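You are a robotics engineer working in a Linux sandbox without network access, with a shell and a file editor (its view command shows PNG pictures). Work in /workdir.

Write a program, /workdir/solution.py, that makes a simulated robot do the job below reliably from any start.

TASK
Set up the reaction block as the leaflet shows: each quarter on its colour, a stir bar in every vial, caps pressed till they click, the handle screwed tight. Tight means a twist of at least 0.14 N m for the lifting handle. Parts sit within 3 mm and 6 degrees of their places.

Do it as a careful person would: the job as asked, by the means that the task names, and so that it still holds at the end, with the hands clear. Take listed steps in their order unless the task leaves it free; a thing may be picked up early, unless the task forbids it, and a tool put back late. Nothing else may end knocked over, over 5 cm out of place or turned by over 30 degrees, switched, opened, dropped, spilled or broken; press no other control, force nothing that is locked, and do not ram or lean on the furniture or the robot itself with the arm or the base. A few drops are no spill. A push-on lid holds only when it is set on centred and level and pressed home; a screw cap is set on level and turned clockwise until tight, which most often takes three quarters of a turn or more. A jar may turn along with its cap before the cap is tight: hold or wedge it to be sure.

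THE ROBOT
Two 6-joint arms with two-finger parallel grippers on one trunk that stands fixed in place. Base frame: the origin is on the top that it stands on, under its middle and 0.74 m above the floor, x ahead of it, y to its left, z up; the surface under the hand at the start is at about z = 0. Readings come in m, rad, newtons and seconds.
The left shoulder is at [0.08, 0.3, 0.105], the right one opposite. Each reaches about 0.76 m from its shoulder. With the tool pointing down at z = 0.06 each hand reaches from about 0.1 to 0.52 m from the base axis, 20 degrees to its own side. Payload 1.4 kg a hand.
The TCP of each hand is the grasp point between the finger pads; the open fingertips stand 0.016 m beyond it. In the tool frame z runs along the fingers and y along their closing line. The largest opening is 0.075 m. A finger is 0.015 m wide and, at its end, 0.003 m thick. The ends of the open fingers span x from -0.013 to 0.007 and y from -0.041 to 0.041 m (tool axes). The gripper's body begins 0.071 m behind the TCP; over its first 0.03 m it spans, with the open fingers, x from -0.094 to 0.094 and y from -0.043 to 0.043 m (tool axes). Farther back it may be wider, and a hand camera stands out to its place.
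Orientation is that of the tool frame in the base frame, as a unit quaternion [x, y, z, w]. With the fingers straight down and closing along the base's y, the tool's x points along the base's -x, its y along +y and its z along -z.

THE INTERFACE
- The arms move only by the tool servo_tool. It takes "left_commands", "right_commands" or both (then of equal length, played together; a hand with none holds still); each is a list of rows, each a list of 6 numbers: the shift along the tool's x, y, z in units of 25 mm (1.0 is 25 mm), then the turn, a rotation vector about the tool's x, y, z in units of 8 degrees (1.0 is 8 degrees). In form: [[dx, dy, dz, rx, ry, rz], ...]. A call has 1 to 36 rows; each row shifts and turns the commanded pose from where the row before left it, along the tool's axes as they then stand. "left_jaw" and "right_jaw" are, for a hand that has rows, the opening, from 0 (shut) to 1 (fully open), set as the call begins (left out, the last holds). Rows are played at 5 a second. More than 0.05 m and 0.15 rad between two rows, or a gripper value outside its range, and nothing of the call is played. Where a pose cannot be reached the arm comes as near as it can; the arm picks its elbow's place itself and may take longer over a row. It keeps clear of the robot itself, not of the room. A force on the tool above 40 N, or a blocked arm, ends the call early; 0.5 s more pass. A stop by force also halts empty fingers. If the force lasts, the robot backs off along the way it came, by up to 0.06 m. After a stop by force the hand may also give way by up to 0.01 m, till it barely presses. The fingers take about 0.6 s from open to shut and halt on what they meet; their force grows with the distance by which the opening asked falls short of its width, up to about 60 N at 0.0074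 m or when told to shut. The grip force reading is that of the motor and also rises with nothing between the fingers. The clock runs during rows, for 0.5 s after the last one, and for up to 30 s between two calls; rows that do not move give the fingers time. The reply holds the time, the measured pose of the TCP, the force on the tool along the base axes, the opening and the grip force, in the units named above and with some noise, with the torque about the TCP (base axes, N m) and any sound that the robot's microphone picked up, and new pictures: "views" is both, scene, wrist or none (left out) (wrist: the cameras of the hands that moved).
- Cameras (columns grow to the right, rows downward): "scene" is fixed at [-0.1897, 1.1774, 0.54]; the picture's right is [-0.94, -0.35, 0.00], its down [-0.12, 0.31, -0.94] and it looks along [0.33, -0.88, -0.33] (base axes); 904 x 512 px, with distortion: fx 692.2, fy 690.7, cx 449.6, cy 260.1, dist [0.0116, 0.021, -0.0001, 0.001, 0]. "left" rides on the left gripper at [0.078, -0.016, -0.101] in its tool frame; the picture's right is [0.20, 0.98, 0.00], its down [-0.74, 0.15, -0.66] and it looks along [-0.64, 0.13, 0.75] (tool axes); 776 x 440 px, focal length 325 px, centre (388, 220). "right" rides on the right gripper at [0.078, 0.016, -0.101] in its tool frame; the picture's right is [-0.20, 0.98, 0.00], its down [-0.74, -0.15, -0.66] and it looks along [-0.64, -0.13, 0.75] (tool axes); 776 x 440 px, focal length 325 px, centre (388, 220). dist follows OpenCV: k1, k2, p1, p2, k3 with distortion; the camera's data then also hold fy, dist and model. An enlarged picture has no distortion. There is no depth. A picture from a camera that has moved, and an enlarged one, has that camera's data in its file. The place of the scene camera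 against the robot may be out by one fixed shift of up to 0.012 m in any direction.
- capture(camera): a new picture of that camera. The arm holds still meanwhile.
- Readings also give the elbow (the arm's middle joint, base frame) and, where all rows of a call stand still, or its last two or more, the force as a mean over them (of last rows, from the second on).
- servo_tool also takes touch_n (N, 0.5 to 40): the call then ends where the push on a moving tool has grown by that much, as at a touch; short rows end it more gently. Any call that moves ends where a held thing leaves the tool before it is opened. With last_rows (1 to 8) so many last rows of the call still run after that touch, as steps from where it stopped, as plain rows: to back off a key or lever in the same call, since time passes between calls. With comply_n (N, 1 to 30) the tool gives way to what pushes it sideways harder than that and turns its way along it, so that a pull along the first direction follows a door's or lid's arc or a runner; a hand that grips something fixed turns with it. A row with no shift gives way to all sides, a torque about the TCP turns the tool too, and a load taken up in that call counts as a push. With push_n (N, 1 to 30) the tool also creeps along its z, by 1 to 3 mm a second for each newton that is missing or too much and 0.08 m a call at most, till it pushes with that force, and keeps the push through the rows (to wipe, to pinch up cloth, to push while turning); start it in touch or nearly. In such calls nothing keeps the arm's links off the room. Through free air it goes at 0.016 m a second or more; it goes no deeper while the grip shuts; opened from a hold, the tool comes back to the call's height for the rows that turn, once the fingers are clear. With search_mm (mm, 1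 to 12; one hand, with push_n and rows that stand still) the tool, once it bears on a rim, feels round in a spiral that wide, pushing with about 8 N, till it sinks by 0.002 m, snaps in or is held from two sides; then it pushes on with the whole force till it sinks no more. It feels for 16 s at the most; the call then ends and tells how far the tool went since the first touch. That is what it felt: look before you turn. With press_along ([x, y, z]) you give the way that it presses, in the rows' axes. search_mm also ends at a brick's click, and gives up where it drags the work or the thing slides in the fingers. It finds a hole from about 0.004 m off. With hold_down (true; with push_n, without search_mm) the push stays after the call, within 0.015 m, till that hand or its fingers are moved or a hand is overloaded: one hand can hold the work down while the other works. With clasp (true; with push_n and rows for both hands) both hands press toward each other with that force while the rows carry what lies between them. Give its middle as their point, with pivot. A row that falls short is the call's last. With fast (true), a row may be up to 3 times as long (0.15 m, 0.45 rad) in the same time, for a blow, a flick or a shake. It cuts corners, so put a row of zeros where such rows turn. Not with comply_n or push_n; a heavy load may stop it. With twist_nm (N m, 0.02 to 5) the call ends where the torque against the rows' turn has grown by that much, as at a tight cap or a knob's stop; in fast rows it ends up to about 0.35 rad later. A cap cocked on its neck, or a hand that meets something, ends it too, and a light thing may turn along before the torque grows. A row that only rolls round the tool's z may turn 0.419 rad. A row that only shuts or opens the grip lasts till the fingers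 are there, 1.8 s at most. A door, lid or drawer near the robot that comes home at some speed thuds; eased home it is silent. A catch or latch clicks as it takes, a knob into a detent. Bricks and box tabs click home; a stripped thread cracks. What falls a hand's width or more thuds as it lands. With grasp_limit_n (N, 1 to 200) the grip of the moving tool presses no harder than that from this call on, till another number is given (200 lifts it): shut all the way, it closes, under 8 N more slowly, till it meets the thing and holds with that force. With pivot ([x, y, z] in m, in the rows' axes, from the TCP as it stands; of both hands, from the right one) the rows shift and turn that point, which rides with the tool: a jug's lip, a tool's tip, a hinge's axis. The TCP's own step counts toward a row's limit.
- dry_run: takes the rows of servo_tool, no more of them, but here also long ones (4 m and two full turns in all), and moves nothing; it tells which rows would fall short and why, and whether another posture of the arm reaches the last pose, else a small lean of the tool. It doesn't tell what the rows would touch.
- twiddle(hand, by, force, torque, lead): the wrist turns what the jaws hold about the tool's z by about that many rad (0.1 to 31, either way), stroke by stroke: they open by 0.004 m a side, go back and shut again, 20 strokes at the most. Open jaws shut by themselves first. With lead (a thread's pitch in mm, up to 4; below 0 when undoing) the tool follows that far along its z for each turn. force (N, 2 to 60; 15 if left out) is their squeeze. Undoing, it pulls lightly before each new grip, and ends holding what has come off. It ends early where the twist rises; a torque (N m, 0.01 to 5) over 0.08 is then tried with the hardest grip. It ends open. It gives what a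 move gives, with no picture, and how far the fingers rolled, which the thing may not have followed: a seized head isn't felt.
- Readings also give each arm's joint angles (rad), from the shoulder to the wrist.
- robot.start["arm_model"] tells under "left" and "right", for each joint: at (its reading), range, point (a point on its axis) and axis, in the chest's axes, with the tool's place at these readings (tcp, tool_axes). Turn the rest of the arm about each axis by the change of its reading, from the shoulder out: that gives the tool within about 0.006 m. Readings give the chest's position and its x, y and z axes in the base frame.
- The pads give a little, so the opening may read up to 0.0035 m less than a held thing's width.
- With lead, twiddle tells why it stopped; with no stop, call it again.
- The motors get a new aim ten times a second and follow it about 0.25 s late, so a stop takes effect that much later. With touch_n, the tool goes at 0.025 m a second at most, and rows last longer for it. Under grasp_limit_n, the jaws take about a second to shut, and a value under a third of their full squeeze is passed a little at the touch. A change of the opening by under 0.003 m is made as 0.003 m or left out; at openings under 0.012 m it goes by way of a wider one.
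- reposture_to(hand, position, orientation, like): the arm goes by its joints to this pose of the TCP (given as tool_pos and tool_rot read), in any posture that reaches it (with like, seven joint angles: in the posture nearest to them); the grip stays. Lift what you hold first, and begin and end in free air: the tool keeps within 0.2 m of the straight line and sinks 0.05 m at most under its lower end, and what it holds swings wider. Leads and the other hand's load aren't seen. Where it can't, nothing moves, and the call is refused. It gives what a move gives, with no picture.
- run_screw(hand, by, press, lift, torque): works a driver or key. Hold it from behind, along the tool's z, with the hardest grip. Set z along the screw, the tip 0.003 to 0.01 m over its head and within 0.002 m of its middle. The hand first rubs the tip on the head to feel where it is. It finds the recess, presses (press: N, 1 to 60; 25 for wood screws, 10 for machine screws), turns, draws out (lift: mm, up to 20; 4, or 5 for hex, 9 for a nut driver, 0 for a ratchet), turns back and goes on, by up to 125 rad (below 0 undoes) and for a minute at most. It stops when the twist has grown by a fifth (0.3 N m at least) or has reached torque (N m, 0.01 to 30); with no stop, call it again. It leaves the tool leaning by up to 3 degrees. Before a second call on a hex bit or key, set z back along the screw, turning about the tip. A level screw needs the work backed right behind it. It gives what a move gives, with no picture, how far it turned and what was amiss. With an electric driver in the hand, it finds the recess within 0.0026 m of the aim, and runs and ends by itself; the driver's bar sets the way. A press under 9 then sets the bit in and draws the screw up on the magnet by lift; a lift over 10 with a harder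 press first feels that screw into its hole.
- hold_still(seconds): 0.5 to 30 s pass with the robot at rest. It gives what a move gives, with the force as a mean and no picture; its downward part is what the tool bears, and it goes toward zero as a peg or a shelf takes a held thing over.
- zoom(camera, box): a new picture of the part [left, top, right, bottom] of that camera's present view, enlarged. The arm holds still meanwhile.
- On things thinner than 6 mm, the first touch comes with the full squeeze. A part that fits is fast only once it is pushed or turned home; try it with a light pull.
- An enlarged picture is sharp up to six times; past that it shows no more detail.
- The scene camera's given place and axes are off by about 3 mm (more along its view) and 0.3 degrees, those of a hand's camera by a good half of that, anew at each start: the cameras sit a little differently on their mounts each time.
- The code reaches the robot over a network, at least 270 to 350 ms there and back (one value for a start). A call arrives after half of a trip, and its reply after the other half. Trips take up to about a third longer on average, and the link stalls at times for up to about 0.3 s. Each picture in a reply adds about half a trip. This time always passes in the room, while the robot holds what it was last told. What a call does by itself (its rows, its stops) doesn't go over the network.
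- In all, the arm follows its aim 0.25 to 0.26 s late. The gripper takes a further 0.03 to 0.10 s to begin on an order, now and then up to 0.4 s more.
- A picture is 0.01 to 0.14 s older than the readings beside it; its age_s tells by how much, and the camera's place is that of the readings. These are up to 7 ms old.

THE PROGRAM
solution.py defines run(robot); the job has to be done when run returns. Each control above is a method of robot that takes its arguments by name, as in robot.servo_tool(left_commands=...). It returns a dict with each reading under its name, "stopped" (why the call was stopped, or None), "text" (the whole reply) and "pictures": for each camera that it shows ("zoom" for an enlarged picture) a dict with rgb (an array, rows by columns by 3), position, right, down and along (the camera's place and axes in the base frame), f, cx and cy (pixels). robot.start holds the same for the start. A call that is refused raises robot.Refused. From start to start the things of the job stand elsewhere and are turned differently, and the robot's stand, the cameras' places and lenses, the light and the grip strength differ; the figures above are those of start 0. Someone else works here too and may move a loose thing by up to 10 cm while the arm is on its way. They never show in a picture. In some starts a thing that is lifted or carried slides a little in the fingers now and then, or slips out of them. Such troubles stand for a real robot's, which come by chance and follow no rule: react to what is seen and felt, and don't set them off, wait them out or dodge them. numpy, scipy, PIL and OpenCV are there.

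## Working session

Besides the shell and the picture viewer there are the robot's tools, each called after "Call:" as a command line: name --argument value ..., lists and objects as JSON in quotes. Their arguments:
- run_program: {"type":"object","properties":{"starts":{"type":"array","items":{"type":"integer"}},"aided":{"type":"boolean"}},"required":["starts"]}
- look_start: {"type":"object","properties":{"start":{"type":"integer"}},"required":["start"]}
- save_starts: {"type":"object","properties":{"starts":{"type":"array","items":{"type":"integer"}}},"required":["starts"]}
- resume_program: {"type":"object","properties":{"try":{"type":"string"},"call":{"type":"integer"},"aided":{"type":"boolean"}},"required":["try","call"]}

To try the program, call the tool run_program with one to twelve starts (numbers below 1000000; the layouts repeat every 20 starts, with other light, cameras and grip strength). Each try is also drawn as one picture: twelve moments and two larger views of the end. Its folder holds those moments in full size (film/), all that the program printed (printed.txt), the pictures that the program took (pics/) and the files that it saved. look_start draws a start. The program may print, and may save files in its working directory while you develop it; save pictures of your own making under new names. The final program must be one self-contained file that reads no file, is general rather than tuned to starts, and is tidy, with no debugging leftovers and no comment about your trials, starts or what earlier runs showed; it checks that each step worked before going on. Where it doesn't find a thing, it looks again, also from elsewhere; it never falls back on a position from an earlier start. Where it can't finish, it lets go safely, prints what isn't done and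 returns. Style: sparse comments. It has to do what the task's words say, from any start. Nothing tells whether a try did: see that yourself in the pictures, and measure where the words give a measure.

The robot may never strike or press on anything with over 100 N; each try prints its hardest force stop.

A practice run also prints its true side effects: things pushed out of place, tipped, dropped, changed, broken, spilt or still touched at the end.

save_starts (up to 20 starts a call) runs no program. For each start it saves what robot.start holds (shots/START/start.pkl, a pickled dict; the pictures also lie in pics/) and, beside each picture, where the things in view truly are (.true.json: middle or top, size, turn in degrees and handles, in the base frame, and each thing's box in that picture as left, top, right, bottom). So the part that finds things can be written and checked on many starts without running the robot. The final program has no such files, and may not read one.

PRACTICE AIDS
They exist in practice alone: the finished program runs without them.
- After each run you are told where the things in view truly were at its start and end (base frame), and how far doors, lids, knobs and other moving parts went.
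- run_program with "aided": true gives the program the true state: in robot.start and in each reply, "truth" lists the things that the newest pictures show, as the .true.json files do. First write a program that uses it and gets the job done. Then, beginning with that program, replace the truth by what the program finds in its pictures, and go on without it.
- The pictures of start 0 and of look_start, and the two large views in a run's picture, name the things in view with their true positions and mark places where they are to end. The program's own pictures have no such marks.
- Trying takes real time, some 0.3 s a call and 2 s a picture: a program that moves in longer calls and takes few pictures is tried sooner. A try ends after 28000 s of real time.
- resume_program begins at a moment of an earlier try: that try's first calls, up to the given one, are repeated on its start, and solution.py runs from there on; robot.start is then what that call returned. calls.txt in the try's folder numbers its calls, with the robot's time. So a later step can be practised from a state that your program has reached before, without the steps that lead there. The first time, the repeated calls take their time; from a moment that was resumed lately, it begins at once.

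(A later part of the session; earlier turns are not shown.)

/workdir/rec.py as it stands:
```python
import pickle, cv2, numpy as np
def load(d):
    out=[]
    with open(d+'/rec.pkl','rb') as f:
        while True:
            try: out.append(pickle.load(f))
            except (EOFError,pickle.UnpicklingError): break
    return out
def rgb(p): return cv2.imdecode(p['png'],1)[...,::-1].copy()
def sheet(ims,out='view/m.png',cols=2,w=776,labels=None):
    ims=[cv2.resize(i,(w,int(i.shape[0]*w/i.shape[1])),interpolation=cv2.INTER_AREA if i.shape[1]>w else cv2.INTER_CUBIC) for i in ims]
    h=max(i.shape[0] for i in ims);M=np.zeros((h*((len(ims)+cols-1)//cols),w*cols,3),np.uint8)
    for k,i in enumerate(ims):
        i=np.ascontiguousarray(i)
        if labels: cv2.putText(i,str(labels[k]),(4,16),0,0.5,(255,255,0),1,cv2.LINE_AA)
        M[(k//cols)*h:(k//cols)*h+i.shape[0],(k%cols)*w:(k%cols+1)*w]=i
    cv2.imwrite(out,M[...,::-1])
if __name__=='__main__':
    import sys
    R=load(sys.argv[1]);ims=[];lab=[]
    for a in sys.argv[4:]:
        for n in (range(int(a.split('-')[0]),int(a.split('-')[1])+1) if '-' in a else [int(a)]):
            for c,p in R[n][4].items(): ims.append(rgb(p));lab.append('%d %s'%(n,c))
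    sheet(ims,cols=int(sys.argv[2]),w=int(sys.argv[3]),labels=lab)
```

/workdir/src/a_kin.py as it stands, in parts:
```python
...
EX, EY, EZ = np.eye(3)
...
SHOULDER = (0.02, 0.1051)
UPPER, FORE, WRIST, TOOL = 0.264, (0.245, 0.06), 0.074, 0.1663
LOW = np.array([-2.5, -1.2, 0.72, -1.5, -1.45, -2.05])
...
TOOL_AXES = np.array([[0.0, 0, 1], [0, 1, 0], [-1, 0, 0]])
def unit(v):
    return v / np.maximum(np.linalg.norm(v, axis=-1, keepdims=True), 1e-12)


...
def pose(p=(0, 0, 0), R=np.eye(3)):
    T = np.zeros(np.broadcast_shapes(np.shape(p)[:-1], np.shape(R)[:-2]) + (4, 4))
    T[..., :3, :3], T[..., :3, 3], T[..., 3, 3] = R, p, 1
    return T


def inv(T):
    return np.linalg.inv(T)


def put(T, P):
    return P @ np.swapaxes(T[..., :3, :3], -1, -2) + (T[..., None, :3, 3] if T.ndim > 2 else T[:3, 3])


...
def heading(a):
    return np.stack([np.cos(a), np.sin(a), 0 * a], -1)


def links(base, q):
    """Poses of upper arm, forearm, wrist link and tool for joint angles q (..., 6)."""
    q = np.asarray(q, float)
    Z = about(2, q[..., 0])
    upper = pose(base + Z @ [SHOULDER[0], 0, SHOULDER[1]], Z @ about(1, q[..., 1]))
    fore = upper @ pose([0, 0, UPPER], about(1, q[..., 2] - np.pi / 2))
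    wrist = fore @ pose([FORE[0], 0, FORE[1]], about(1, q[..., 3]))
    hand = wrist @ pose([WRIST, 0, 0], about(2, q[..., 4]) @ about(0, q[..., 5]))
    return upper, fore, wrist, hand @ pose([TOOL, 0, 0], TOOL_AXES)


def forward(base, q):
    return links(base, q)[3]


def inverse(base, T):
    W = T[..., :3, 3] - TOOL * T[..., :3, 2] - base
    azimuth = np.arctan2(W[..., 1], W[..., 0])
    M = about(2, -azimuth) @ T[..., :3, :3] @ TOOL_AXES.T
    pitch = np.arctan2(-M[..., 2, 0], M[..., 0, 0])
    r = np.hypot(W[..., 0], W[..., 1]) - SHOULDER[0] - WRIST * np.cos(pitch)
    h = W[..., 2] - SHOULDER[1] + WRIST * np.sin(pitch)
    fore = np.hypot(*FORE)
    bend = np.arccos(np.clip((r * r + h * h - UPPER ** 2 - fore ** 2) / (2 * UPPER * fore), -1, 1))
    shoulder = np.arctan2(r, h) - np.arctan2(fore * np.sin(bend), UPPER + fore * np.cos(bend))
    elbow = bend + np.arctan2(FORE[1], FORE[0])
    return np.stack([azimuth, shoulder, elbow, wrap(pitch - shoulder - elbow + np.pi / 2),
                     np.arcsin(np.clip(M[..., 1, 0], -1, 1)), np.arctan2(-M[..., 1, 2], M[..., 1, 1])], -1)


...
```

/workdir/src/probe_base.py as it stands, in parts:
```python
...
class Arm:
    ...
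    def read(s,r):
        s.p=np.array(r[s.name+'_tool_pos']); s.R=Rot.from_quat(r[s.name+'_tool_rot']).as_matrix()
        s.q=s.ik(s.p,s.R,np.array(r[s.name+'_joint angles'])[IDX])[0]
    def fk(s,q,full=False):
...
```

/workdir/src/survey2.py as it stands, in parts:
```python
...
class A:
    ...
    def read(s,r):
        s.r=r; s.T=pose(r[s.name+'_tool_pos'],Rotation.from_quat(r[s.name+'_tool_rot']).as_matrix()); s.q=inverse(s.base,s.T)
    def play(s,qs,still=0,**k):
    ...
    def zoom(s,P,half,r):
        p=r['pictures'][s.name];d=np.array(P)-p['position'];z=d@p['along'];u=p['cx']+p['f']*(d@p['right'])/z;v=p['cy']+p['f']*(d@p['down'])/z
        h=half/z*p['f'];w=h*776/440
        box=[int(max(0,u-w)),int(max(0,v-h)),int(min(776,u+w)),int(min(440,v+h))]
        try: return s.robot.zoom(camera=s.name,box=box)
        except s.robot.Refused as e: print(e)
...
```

View /workdir/view/m2.png

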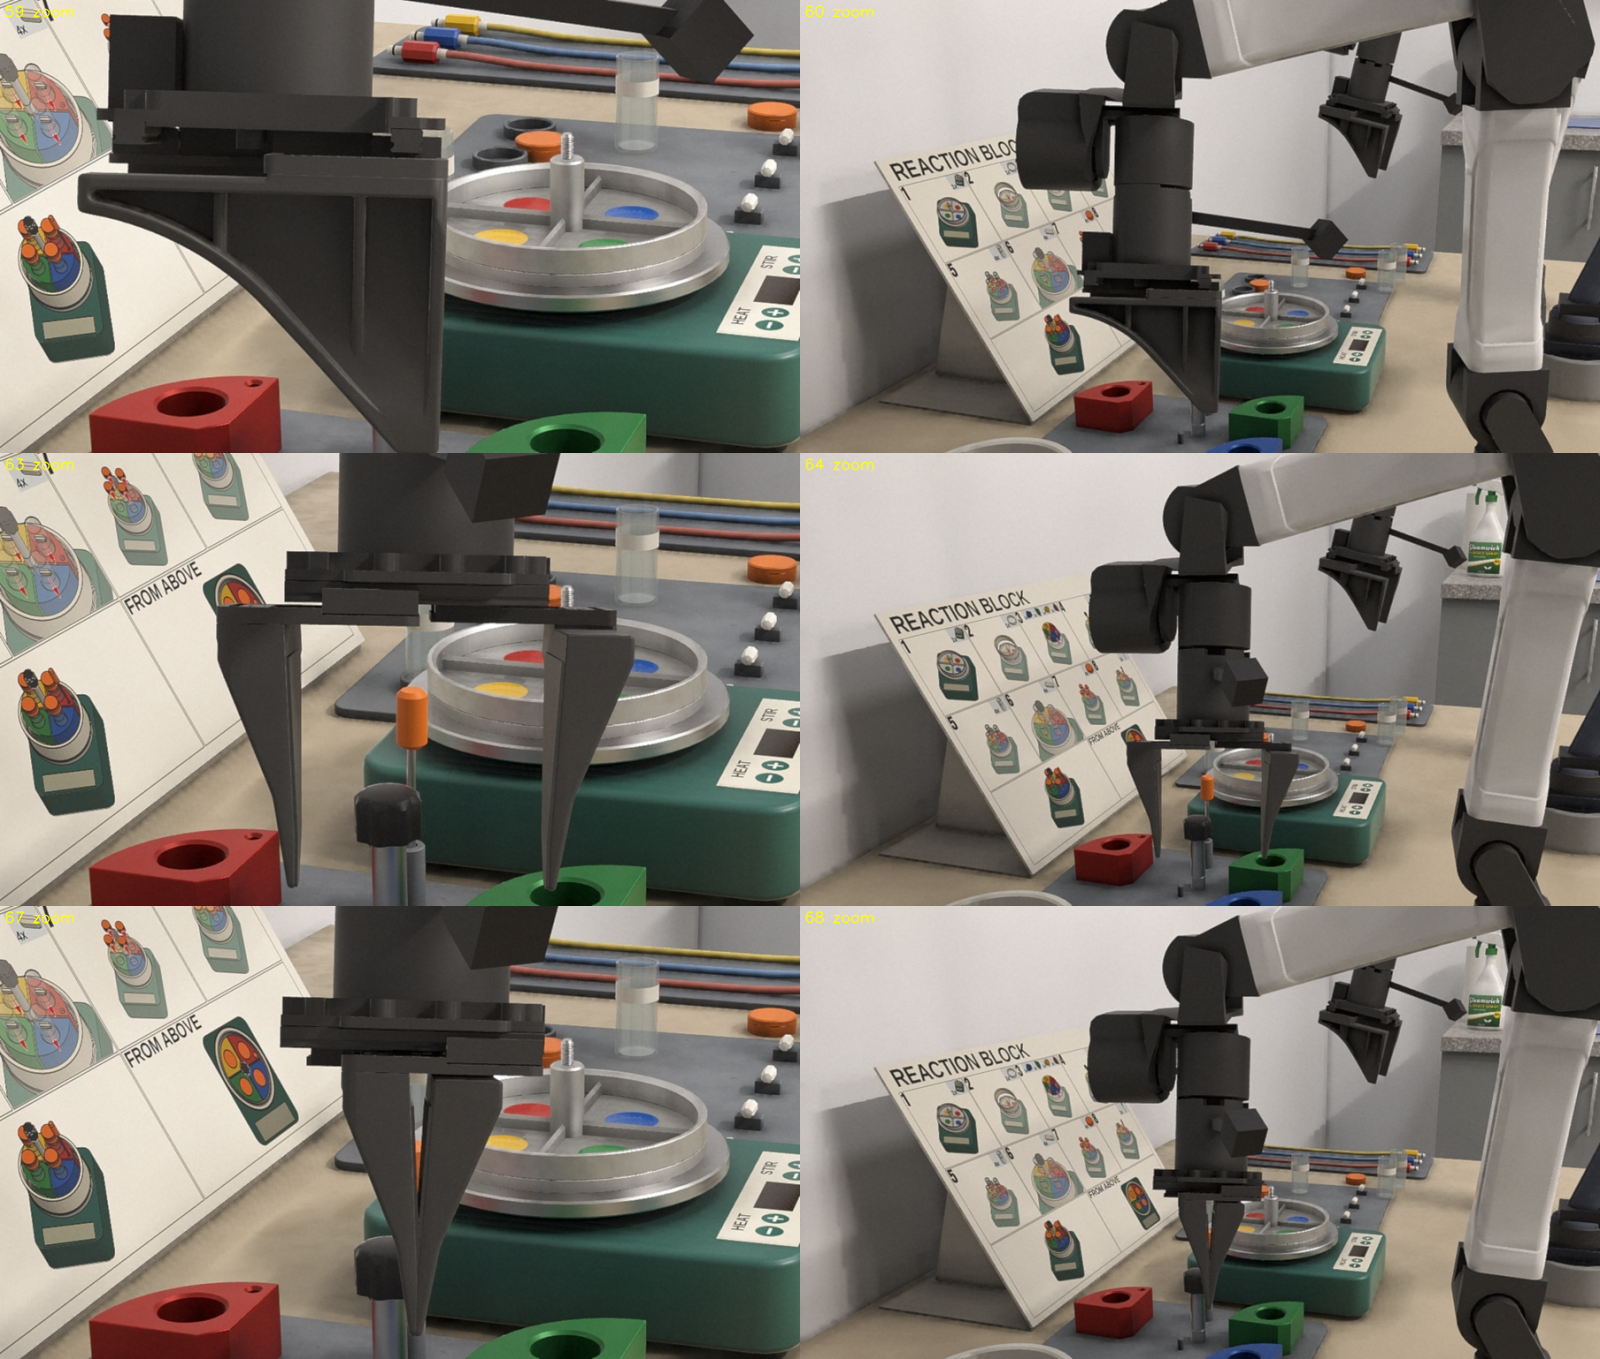

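View /workdir/view/m.png

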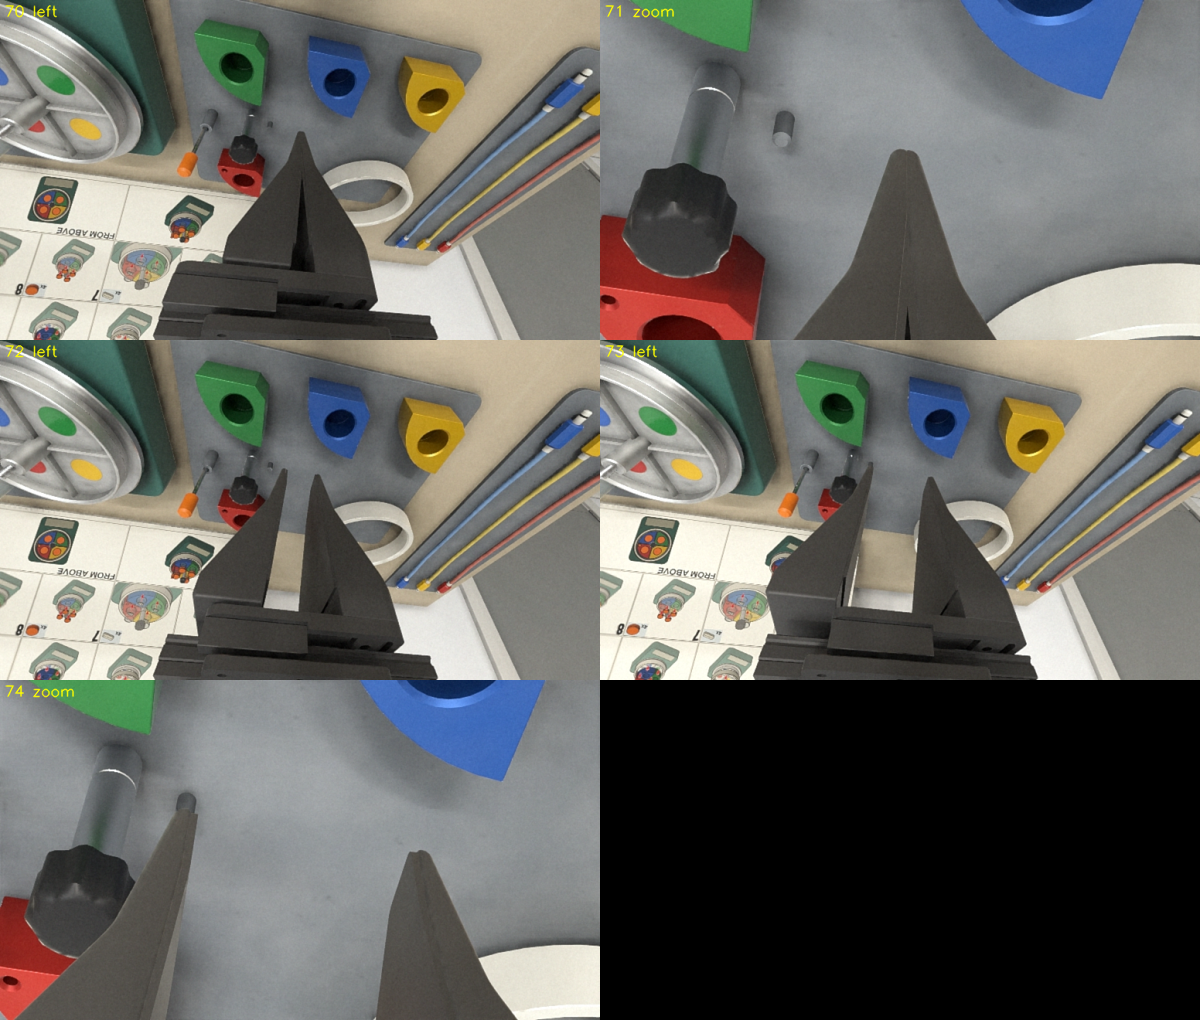

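```bash
cd /workdir
python3 - <<'EOF'
s=open('/workdir/src/a_kin.py').read()
s=s.replace("(0.245, 0.06), 0.074, 0.1663","(0.245, 0.06), 0.074, np.array([0.044, 0, 0.1663])")
s=s.replace("pose([TOOL, 0, 0], TOOL_AXES)","pose(TOOL_AXES @ TOOL, TOOL_AXES)")
s=s.replace("W = T[..., :3, 3] - TOOL * T[..., :3, 2] - base","W = T[..., :3, 3] - T[..., :3, :3] @ TOOL - base")
open('/workdir/src/a_kin.py','w').write(s)
exec(s)
import pickle
np.set_printoptions(precision=3,suppress=True,linewidth=200)
log=pickle.load(open('/workdir/runs/005_start10/log.pkl','rb'))
for e in (log[5],log[15],log[37]):
  s=e[2]
  for h,y in (('left',.3002),('right',-.3002)):
    T=pose(s[h+'_tool_pos'],Rotation.from_quat(s[h+'_tool_rot']).as_matrix());b=np.array([.06,y,0]);q=inverse(b,T);j=np.array(s[h+'_joint angles'])[[0,1,3,4,5,6]];j[4]-=np.pi/2;print(h,abs(q)-abs(j),q)
for d in ('3','10'):
    V,cams,X=pickle.load(open(f'/workdir/runs/005_start{d}/ba2+com.pkl','rb'))
    m=(X[:,0]>0.45)&(X[:,2]>0.02)&(X[:,2]<0.4)&(X[:,0]<0.9)&(abs(X[:,1])<0.5);P=X[m]
    for thr in (.1,.03,.01,.005,.003):
        c=np.linalg.lstsq(np.c_[np.ones(len(P)),P[:,1:]],P[:,0],rcond=None)[0];P=X[m][abs(np.c_[np.ones(m.sum()),X[m][:,1:]]@c-X[m][:,0])<thr]
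    print('leaflet x=c0+c1*y+c2*z',c,len(P),P.min(0),P.max(0))
EOF
cat > src/b_shapes.py <<'EOF'
def radius(P):
    return np.hypot(P[..., 0], P[..., 1])


def tube(P, inner, outer, low, high):
    r = radius(P)
    d = np.maximum(r - outer, np.maximum(low - P[..., 2], P[..., 2] - high))
    return np.maximum(d, inner - r) if inner else d


def block(P, low, high):
    return np.maximum(np.subtract(low, P), P - high).max(-1)


def circle(r, z, n, centre=(0, 0), start=0.0, span=2 * np.pi):
    a = start + (np.arange(n) + 0.5) * span / n
    return heading(a) * r + [*centre, z], heading(a + np.pi / 2)


def line(a, b, n):
    a, b = np.array(a, float), np.array(b, float)
    return a + (b - a) * np.linspace(0.08, 0.92, n)[:, None], np.tile(unit(b - a), (n, 1))


def flanks(eye, r, low, high, n):
    a, half = np.arctan2(eye[1], eye[0]), np.arccos(min(1.0, r / max(radius(eye), 1e-6)))
    return [line(heading(b) * r + low * EZ, heading(b) * r + high * EZ, n) for b in (a - half, a + half)]


EOF
cat > src/c_view.py <<'EOF'
FINGER = np.array([[0.016, -0.005, 0.0035], [-0.010, -0.027, 0.0086], [-0.032, -0.046, 0.016],
                   [-0.046, -0.060, 0.023], [-0.057, -0.094, 0.027], [-0.072, -0.094, 0.027]])
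FINGER_EDGE = 0.007


def finger_slices(gap):
    """Corners of both fingers, level by level, in the tool frame: (2, levels, 4, 3)."""
    return np.array([[[[x, side * (gap / 2 + t), z] for x in (FINGER_EDGE, back) for t in (0, thick)]
                      for z, back, thick in FINGER] for side in (-1, 1)])


class View:
    def __init__(self, picture, arm):
        self.arm, self.joints, self.gap = arm, arm.joints(), arm.gap
        self.rgb = np.ascontiguousarray(picture["rgb"][..., :3], np.uint8)
        self.f, self.centre = picture["f"], np.array([picture["cx"], picture["cy"]]) - 0.5
        axes = np.array([picture["right"], picture["down"], picture["along"]]).T
        self.mount = inv(arm.reading) @ pose(picture["position"], Rotation.from_matrix(axes).as_matrix())
        self.size = np.array(self.rgb.shape[1::-1])
        self.smooth = cv2.GaussianBlur(self.rgb, (0, 0), 0.7)
        self.update()
        self.free = self.unmasked()

    def update(self):
        self.tool = self.arm.true_pose(self.joints)
        self.place(self.tool @ self.arm.lens(self.mount))

    def place(self, cam):
        self.cam, self.eye, self.back = cam, cam[:3, 3], inv(cam)

    def pixel(self, P):
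        Q = put(self.back, P)
        return self.centre + self.f * Q[..., :2] / np.maximum(Q[..., 2:], 0.005)

    def ray(self, uv):
        d = (np.asarray(uv, float) - self.centre) / self.f
        return unit(np.concatenate([d, np.ones(d.shape[:-1] + (1,))], -1) @ self.cam[:3, :3].T)

    def at_height(self, uv, z):
        d = self.ray(uv)
        return self.eye + d * (z - self.eye[2]) / np.minimum(d[..., 2:], -0.02)

    def inside(self, uv, border=2):
        return ((uv > border) & (uv < self.size - 1 - border)).all(-1)

    def unmasked(self):
        mask = np.zeros(self.rgb.shape[:2], np.uint8)
        body = np.array(list(itertools.product((-0.09, 0.009), (-0.045, 0.045), (-0.07, -0.088))))
        for P in [f[k:k + 2].reshape(-1, 3) for f in finger_slices(self.gap) for k in range(len(f) - 1)] + [body]:
            uv = np.clip(self.pixel(put(self.tool, P)), -9000, 9000)
            cv2.fillConvexPoly(mask, cv2.convexHull(np.round(uv).astype(np.int32)), 1)
        k = 2 * int(self.f * 0.006) + 1
        return cv2.dilate(mask, np.ones((k, k), np.uint8)) == 0

    def open_at(self, uv):
        i = np.clip(np.round(uv), 0, self.size - 1).astype(int)
        return self.inside(uv) & self.free[i[..., 1], i[..., 0]]

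    def sample(self, uv, image=None):
        image = self.smooth if image is None else image
        flat = np.clip(uv.reshape(-1, 2), 0, self.size - 1.001)
        i = flat.astype(int)
        a, b = (flat - i).T.reshape((2, -1) + (1,) * (image.ndim - 2))
        x, y = i.T
        out = (image[y, x] * (1 - a) + image[y, x + 1] * a) * (1 - b) + (image[y + 1, x] * (1 - a) + image[y + 1, x + 1] * a) * b
        return out.reshape(uv.shape[:-1] + image.shape[2:])


EOF
cat > devlib.py <<'EOF'
import sys,pickle,glob
for f in ('a_kin','b_shapes','c_view'): exec(open(f'/workdir/src/{f}.py').read())
from rec import load,rgb,sheet
np.set_printoptions(precision=2,suppress=True,linewidth=200)
class FakeArm:
    def __init__(s,name): s.name=name; s.base=np.array([0.06,0.3002 if name=='left' else -0.3002,0])
    def read(s,r):
        if s.name+'_tool_pos' in r:
            s.reading=pose(r[s.name+'_tool_pos'],Rotation.from_quat(r[s.name+'_tool_rot']).as_matrix()); s.gap=r[s.name+'_finger_gap']; s.q=inverse(s.base,s.reading)
    def joints(s): return s.q.copy()
    def true_pose(s,j): return forward(s.base,j)
    def lens(s,m): return m
def views(d,mk=FakeArm):
    A={h:mk(h) for h in ('left','right')};V={};truth={}
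    for n,name,k,r,pics in load(d):
        for a in A.values(): a.read(r)
        for t in r.get('truth',[]): truth[t['name'],tuple(t['centre'])]=t
        for c,p in pics.items():
            h=k.get('camera') if c=='zoom' else c
            if h in A: p['rgb']=rgb(p); v=View(p,A[h]); v.n=n; v.zoom=c=='zoom'; V[n if n else (0 if h=='left' else -1)]=v
    return V,list(truth.values())
EOF
cat > t.py <<'EOF'
from devlib import *
ims=[]
for d,ns in (('6',(70,71,73,75)),('11',(76,77,79,82))):
  V,tr=views('runs/006_start'+d)
  for n in ns:
    v=V[n];im=v.rgb.copy();cs,_=cv2.findContours((~v.free).astype(np.uint8),cv2.RETR_LIST,cv2.CHAIN_APPROX_NONE);cv2.drawContours(im,cs,-1,(255,0,255),1);ims.append(im)
sheet(ims,cols=2,w=600)
EOF
python3 t.py
```

```text
left [ 0.    -0.001  0.003 -0.001 -0.001  0.001] [-0.297  0.194  1.296  1.449 -0.001  0.008]
right [-0.    -0.002  0.002 -0.001  0.002  0.001] [0.504 0.195 1.294 1.451 0.004 0.003]
left [ 0.001  0.    -0.    -0.     0.001 -0.001] [-0.544 -0.017  1.597  1.25   0.037  0.683]
right [ 0.002  0.     0.001 -0.002  0.    -0.002] [ 0.002 -0.157  1.739  1.466  0.004 -0.   ]
left [ 0.001  0.001  0.001 -0.002 -0.001  0.001] [-0.125 -0.162  1.743  1.461  0.013 -0.015]
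right [-0.     0.002 -0.003  0.001  0.    -0.002] [0.972 0.66  0.812 0.971 0.051 0.74 ]
leaflet x=c0+c1*y+c2*z [ 0.462 -0.007  0.6  ] 612 [ 0.474 -0.112  0.021] [0.613 0.294 0.253]
leaflet x=c0+c1*y+c2*z [ 0.545 -0.003  0.618] 394 [ 0.558 -0.036  0.02 ] [0.692 0.371 0.24 ]
```

View /workdir/view/m.png

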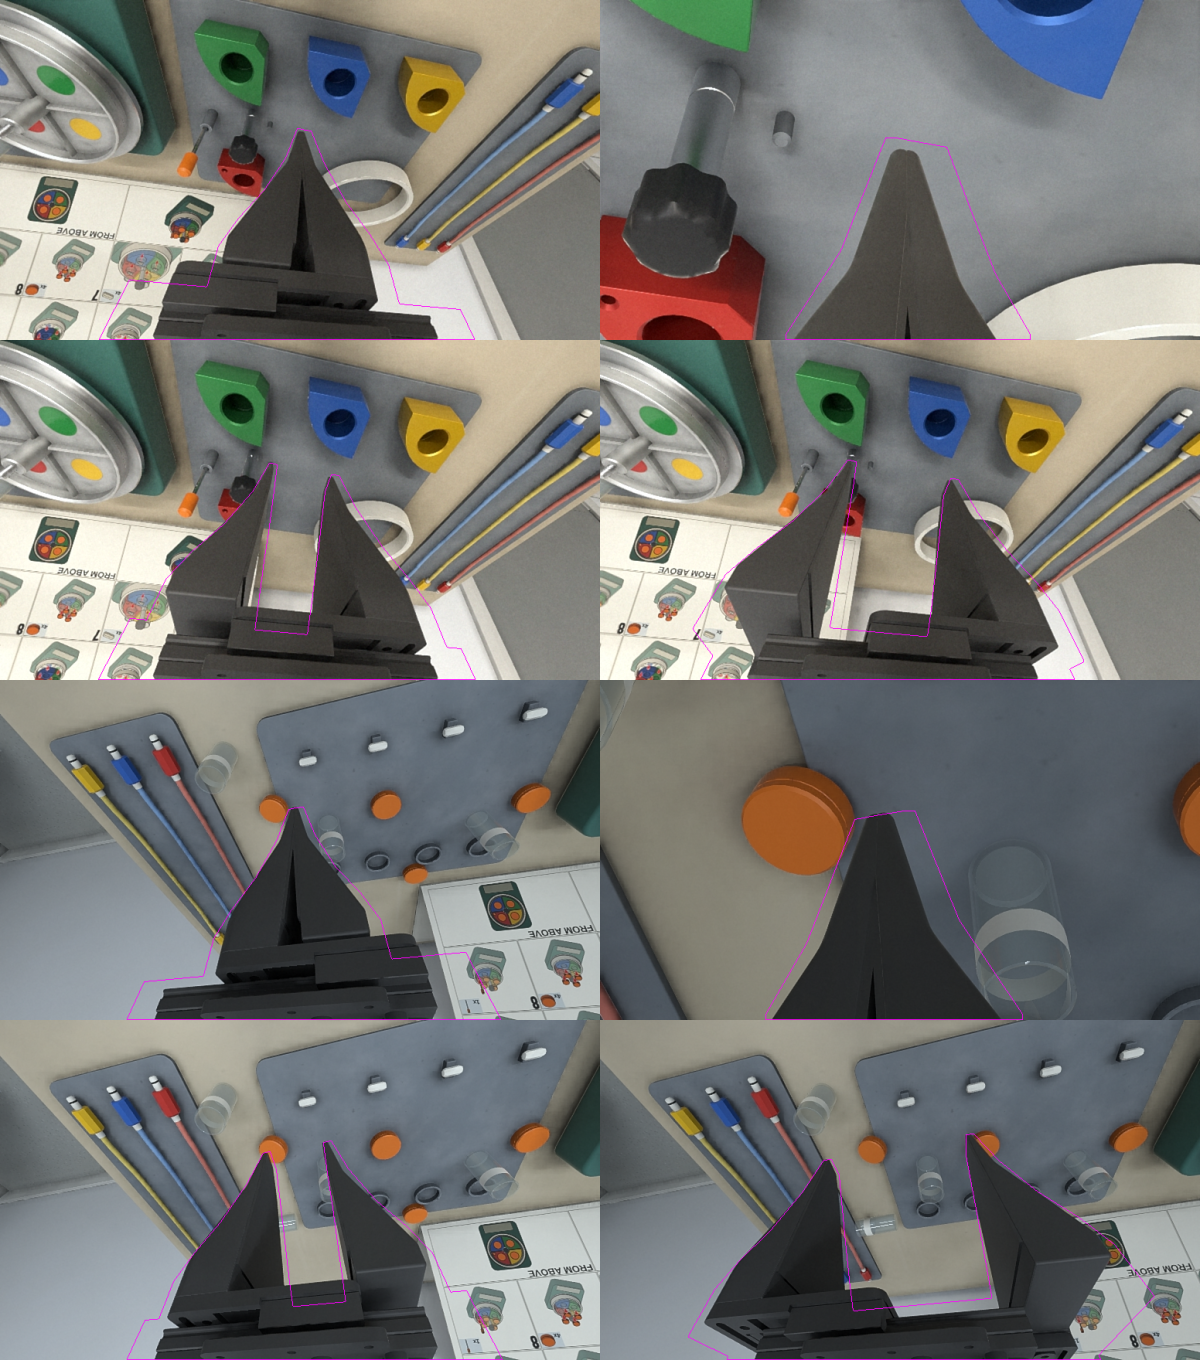

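```bash
cd /workdir && ls -la . src runs
```

```text
.:
total 112
drwxr-xr-x  8 agent agent  4096 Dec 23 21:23 .
drwxr-xr-x 22 root  root   4096 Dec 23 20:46 ..
-rw-r--r--  1 agent agent   934 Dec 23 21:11 a.txt
-rw-r--r--  1 agent agent   949 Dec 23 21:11 b.txt
-rw-r--r--  1 agent agent  4500 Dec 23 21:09 ba.py
-rw-r--r--  1 agent agent  3027 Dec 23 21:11 ba2.py
-rw-r--r--  1 agent agent  1118 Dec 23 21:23 devlib.py
-rw-r--r--  1 agent agent  1328 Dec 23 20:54 kin.py
-rw-r--r--  1 agent agent 23767 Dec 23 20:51 layouts.txt
-rw-r--r--  1 agent agent   579 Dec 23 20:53 mont.py
drwxr-xr-x  2 agent agent  4096 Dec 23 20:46 pics
-rw-r--r--  1 agent agent  1196 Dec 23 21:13 rec.py
drwxr-xr-x 11 agent agent  4096 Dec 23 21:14 runs
drwxr-xr-x 22 agent agent  4096 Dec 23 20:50 shots
-rw-r--r--  1 agent agent 10087 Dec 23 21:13 solution.py
drwxr-xr-x  2 agent agent  4096 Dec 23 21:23 src
drwxr-xr-x  3 agent agent  4096 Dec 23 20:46 start0
-rw-r--r--  1 agent agent   325 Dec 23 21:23 t.py
drwxr-xr-x  2 agent agent  4096 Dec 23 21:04 view

runs:
total 44
drwxr-xr-x 11 agent agent 4096 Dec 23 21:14 .
drwxr-xr-x  8 agent agent 4096 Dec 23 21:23 ..
drwxr-xr-x  3 agent agent 4096 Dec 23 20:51 002_start1
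drwxr-xr-x  4 agent agent 4096 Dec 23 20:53 003_start10
drwxr-xr-x  4 agent agent 4096 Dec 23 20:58 004_start10
drwxr-xr-x  4 agent agent 4096 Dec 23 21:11 005_start10
drwxr-xr-x  4 agent agent 4096 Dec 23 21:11 005_start3
drwxr-xr-x  4 agent agent 4096 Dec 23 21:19 006_start11
drwxr-xr-x  4 agent agent 4096 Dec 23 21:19 006_start17
drwxr-xr-x  4 agent agent 4096 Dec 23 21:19 006_start19
drwxr-xr-x  4 agent agent 4096 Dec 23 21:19 006_start6

src:
total 40
drwxr-xr-x 2 agent agent 4096 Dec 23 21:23 .
drwxr-xr-x 8 agent agent 4096 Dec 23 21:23 ..
-rw-r--r-- 1 agent agent 3682 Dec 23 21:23 a_kin.py
-rw-r--r-- 1 agent agent  906 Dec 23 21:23 b_shapes.py
-rw-r--r-- 1 agent agent 3114 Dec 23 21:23 c_view.py
-rw-r--r-- 1 agent agent  912 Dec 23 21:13 dbg.py
-rw-r--r-- 1 agent agent 3792 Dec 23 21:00 probe_base.py
-rw-r--r-- 1 agent agent 1854 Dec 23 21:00 survey.py
-rw-r--r-- 1 agent agent 5520 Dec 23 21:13 survey2.py
```

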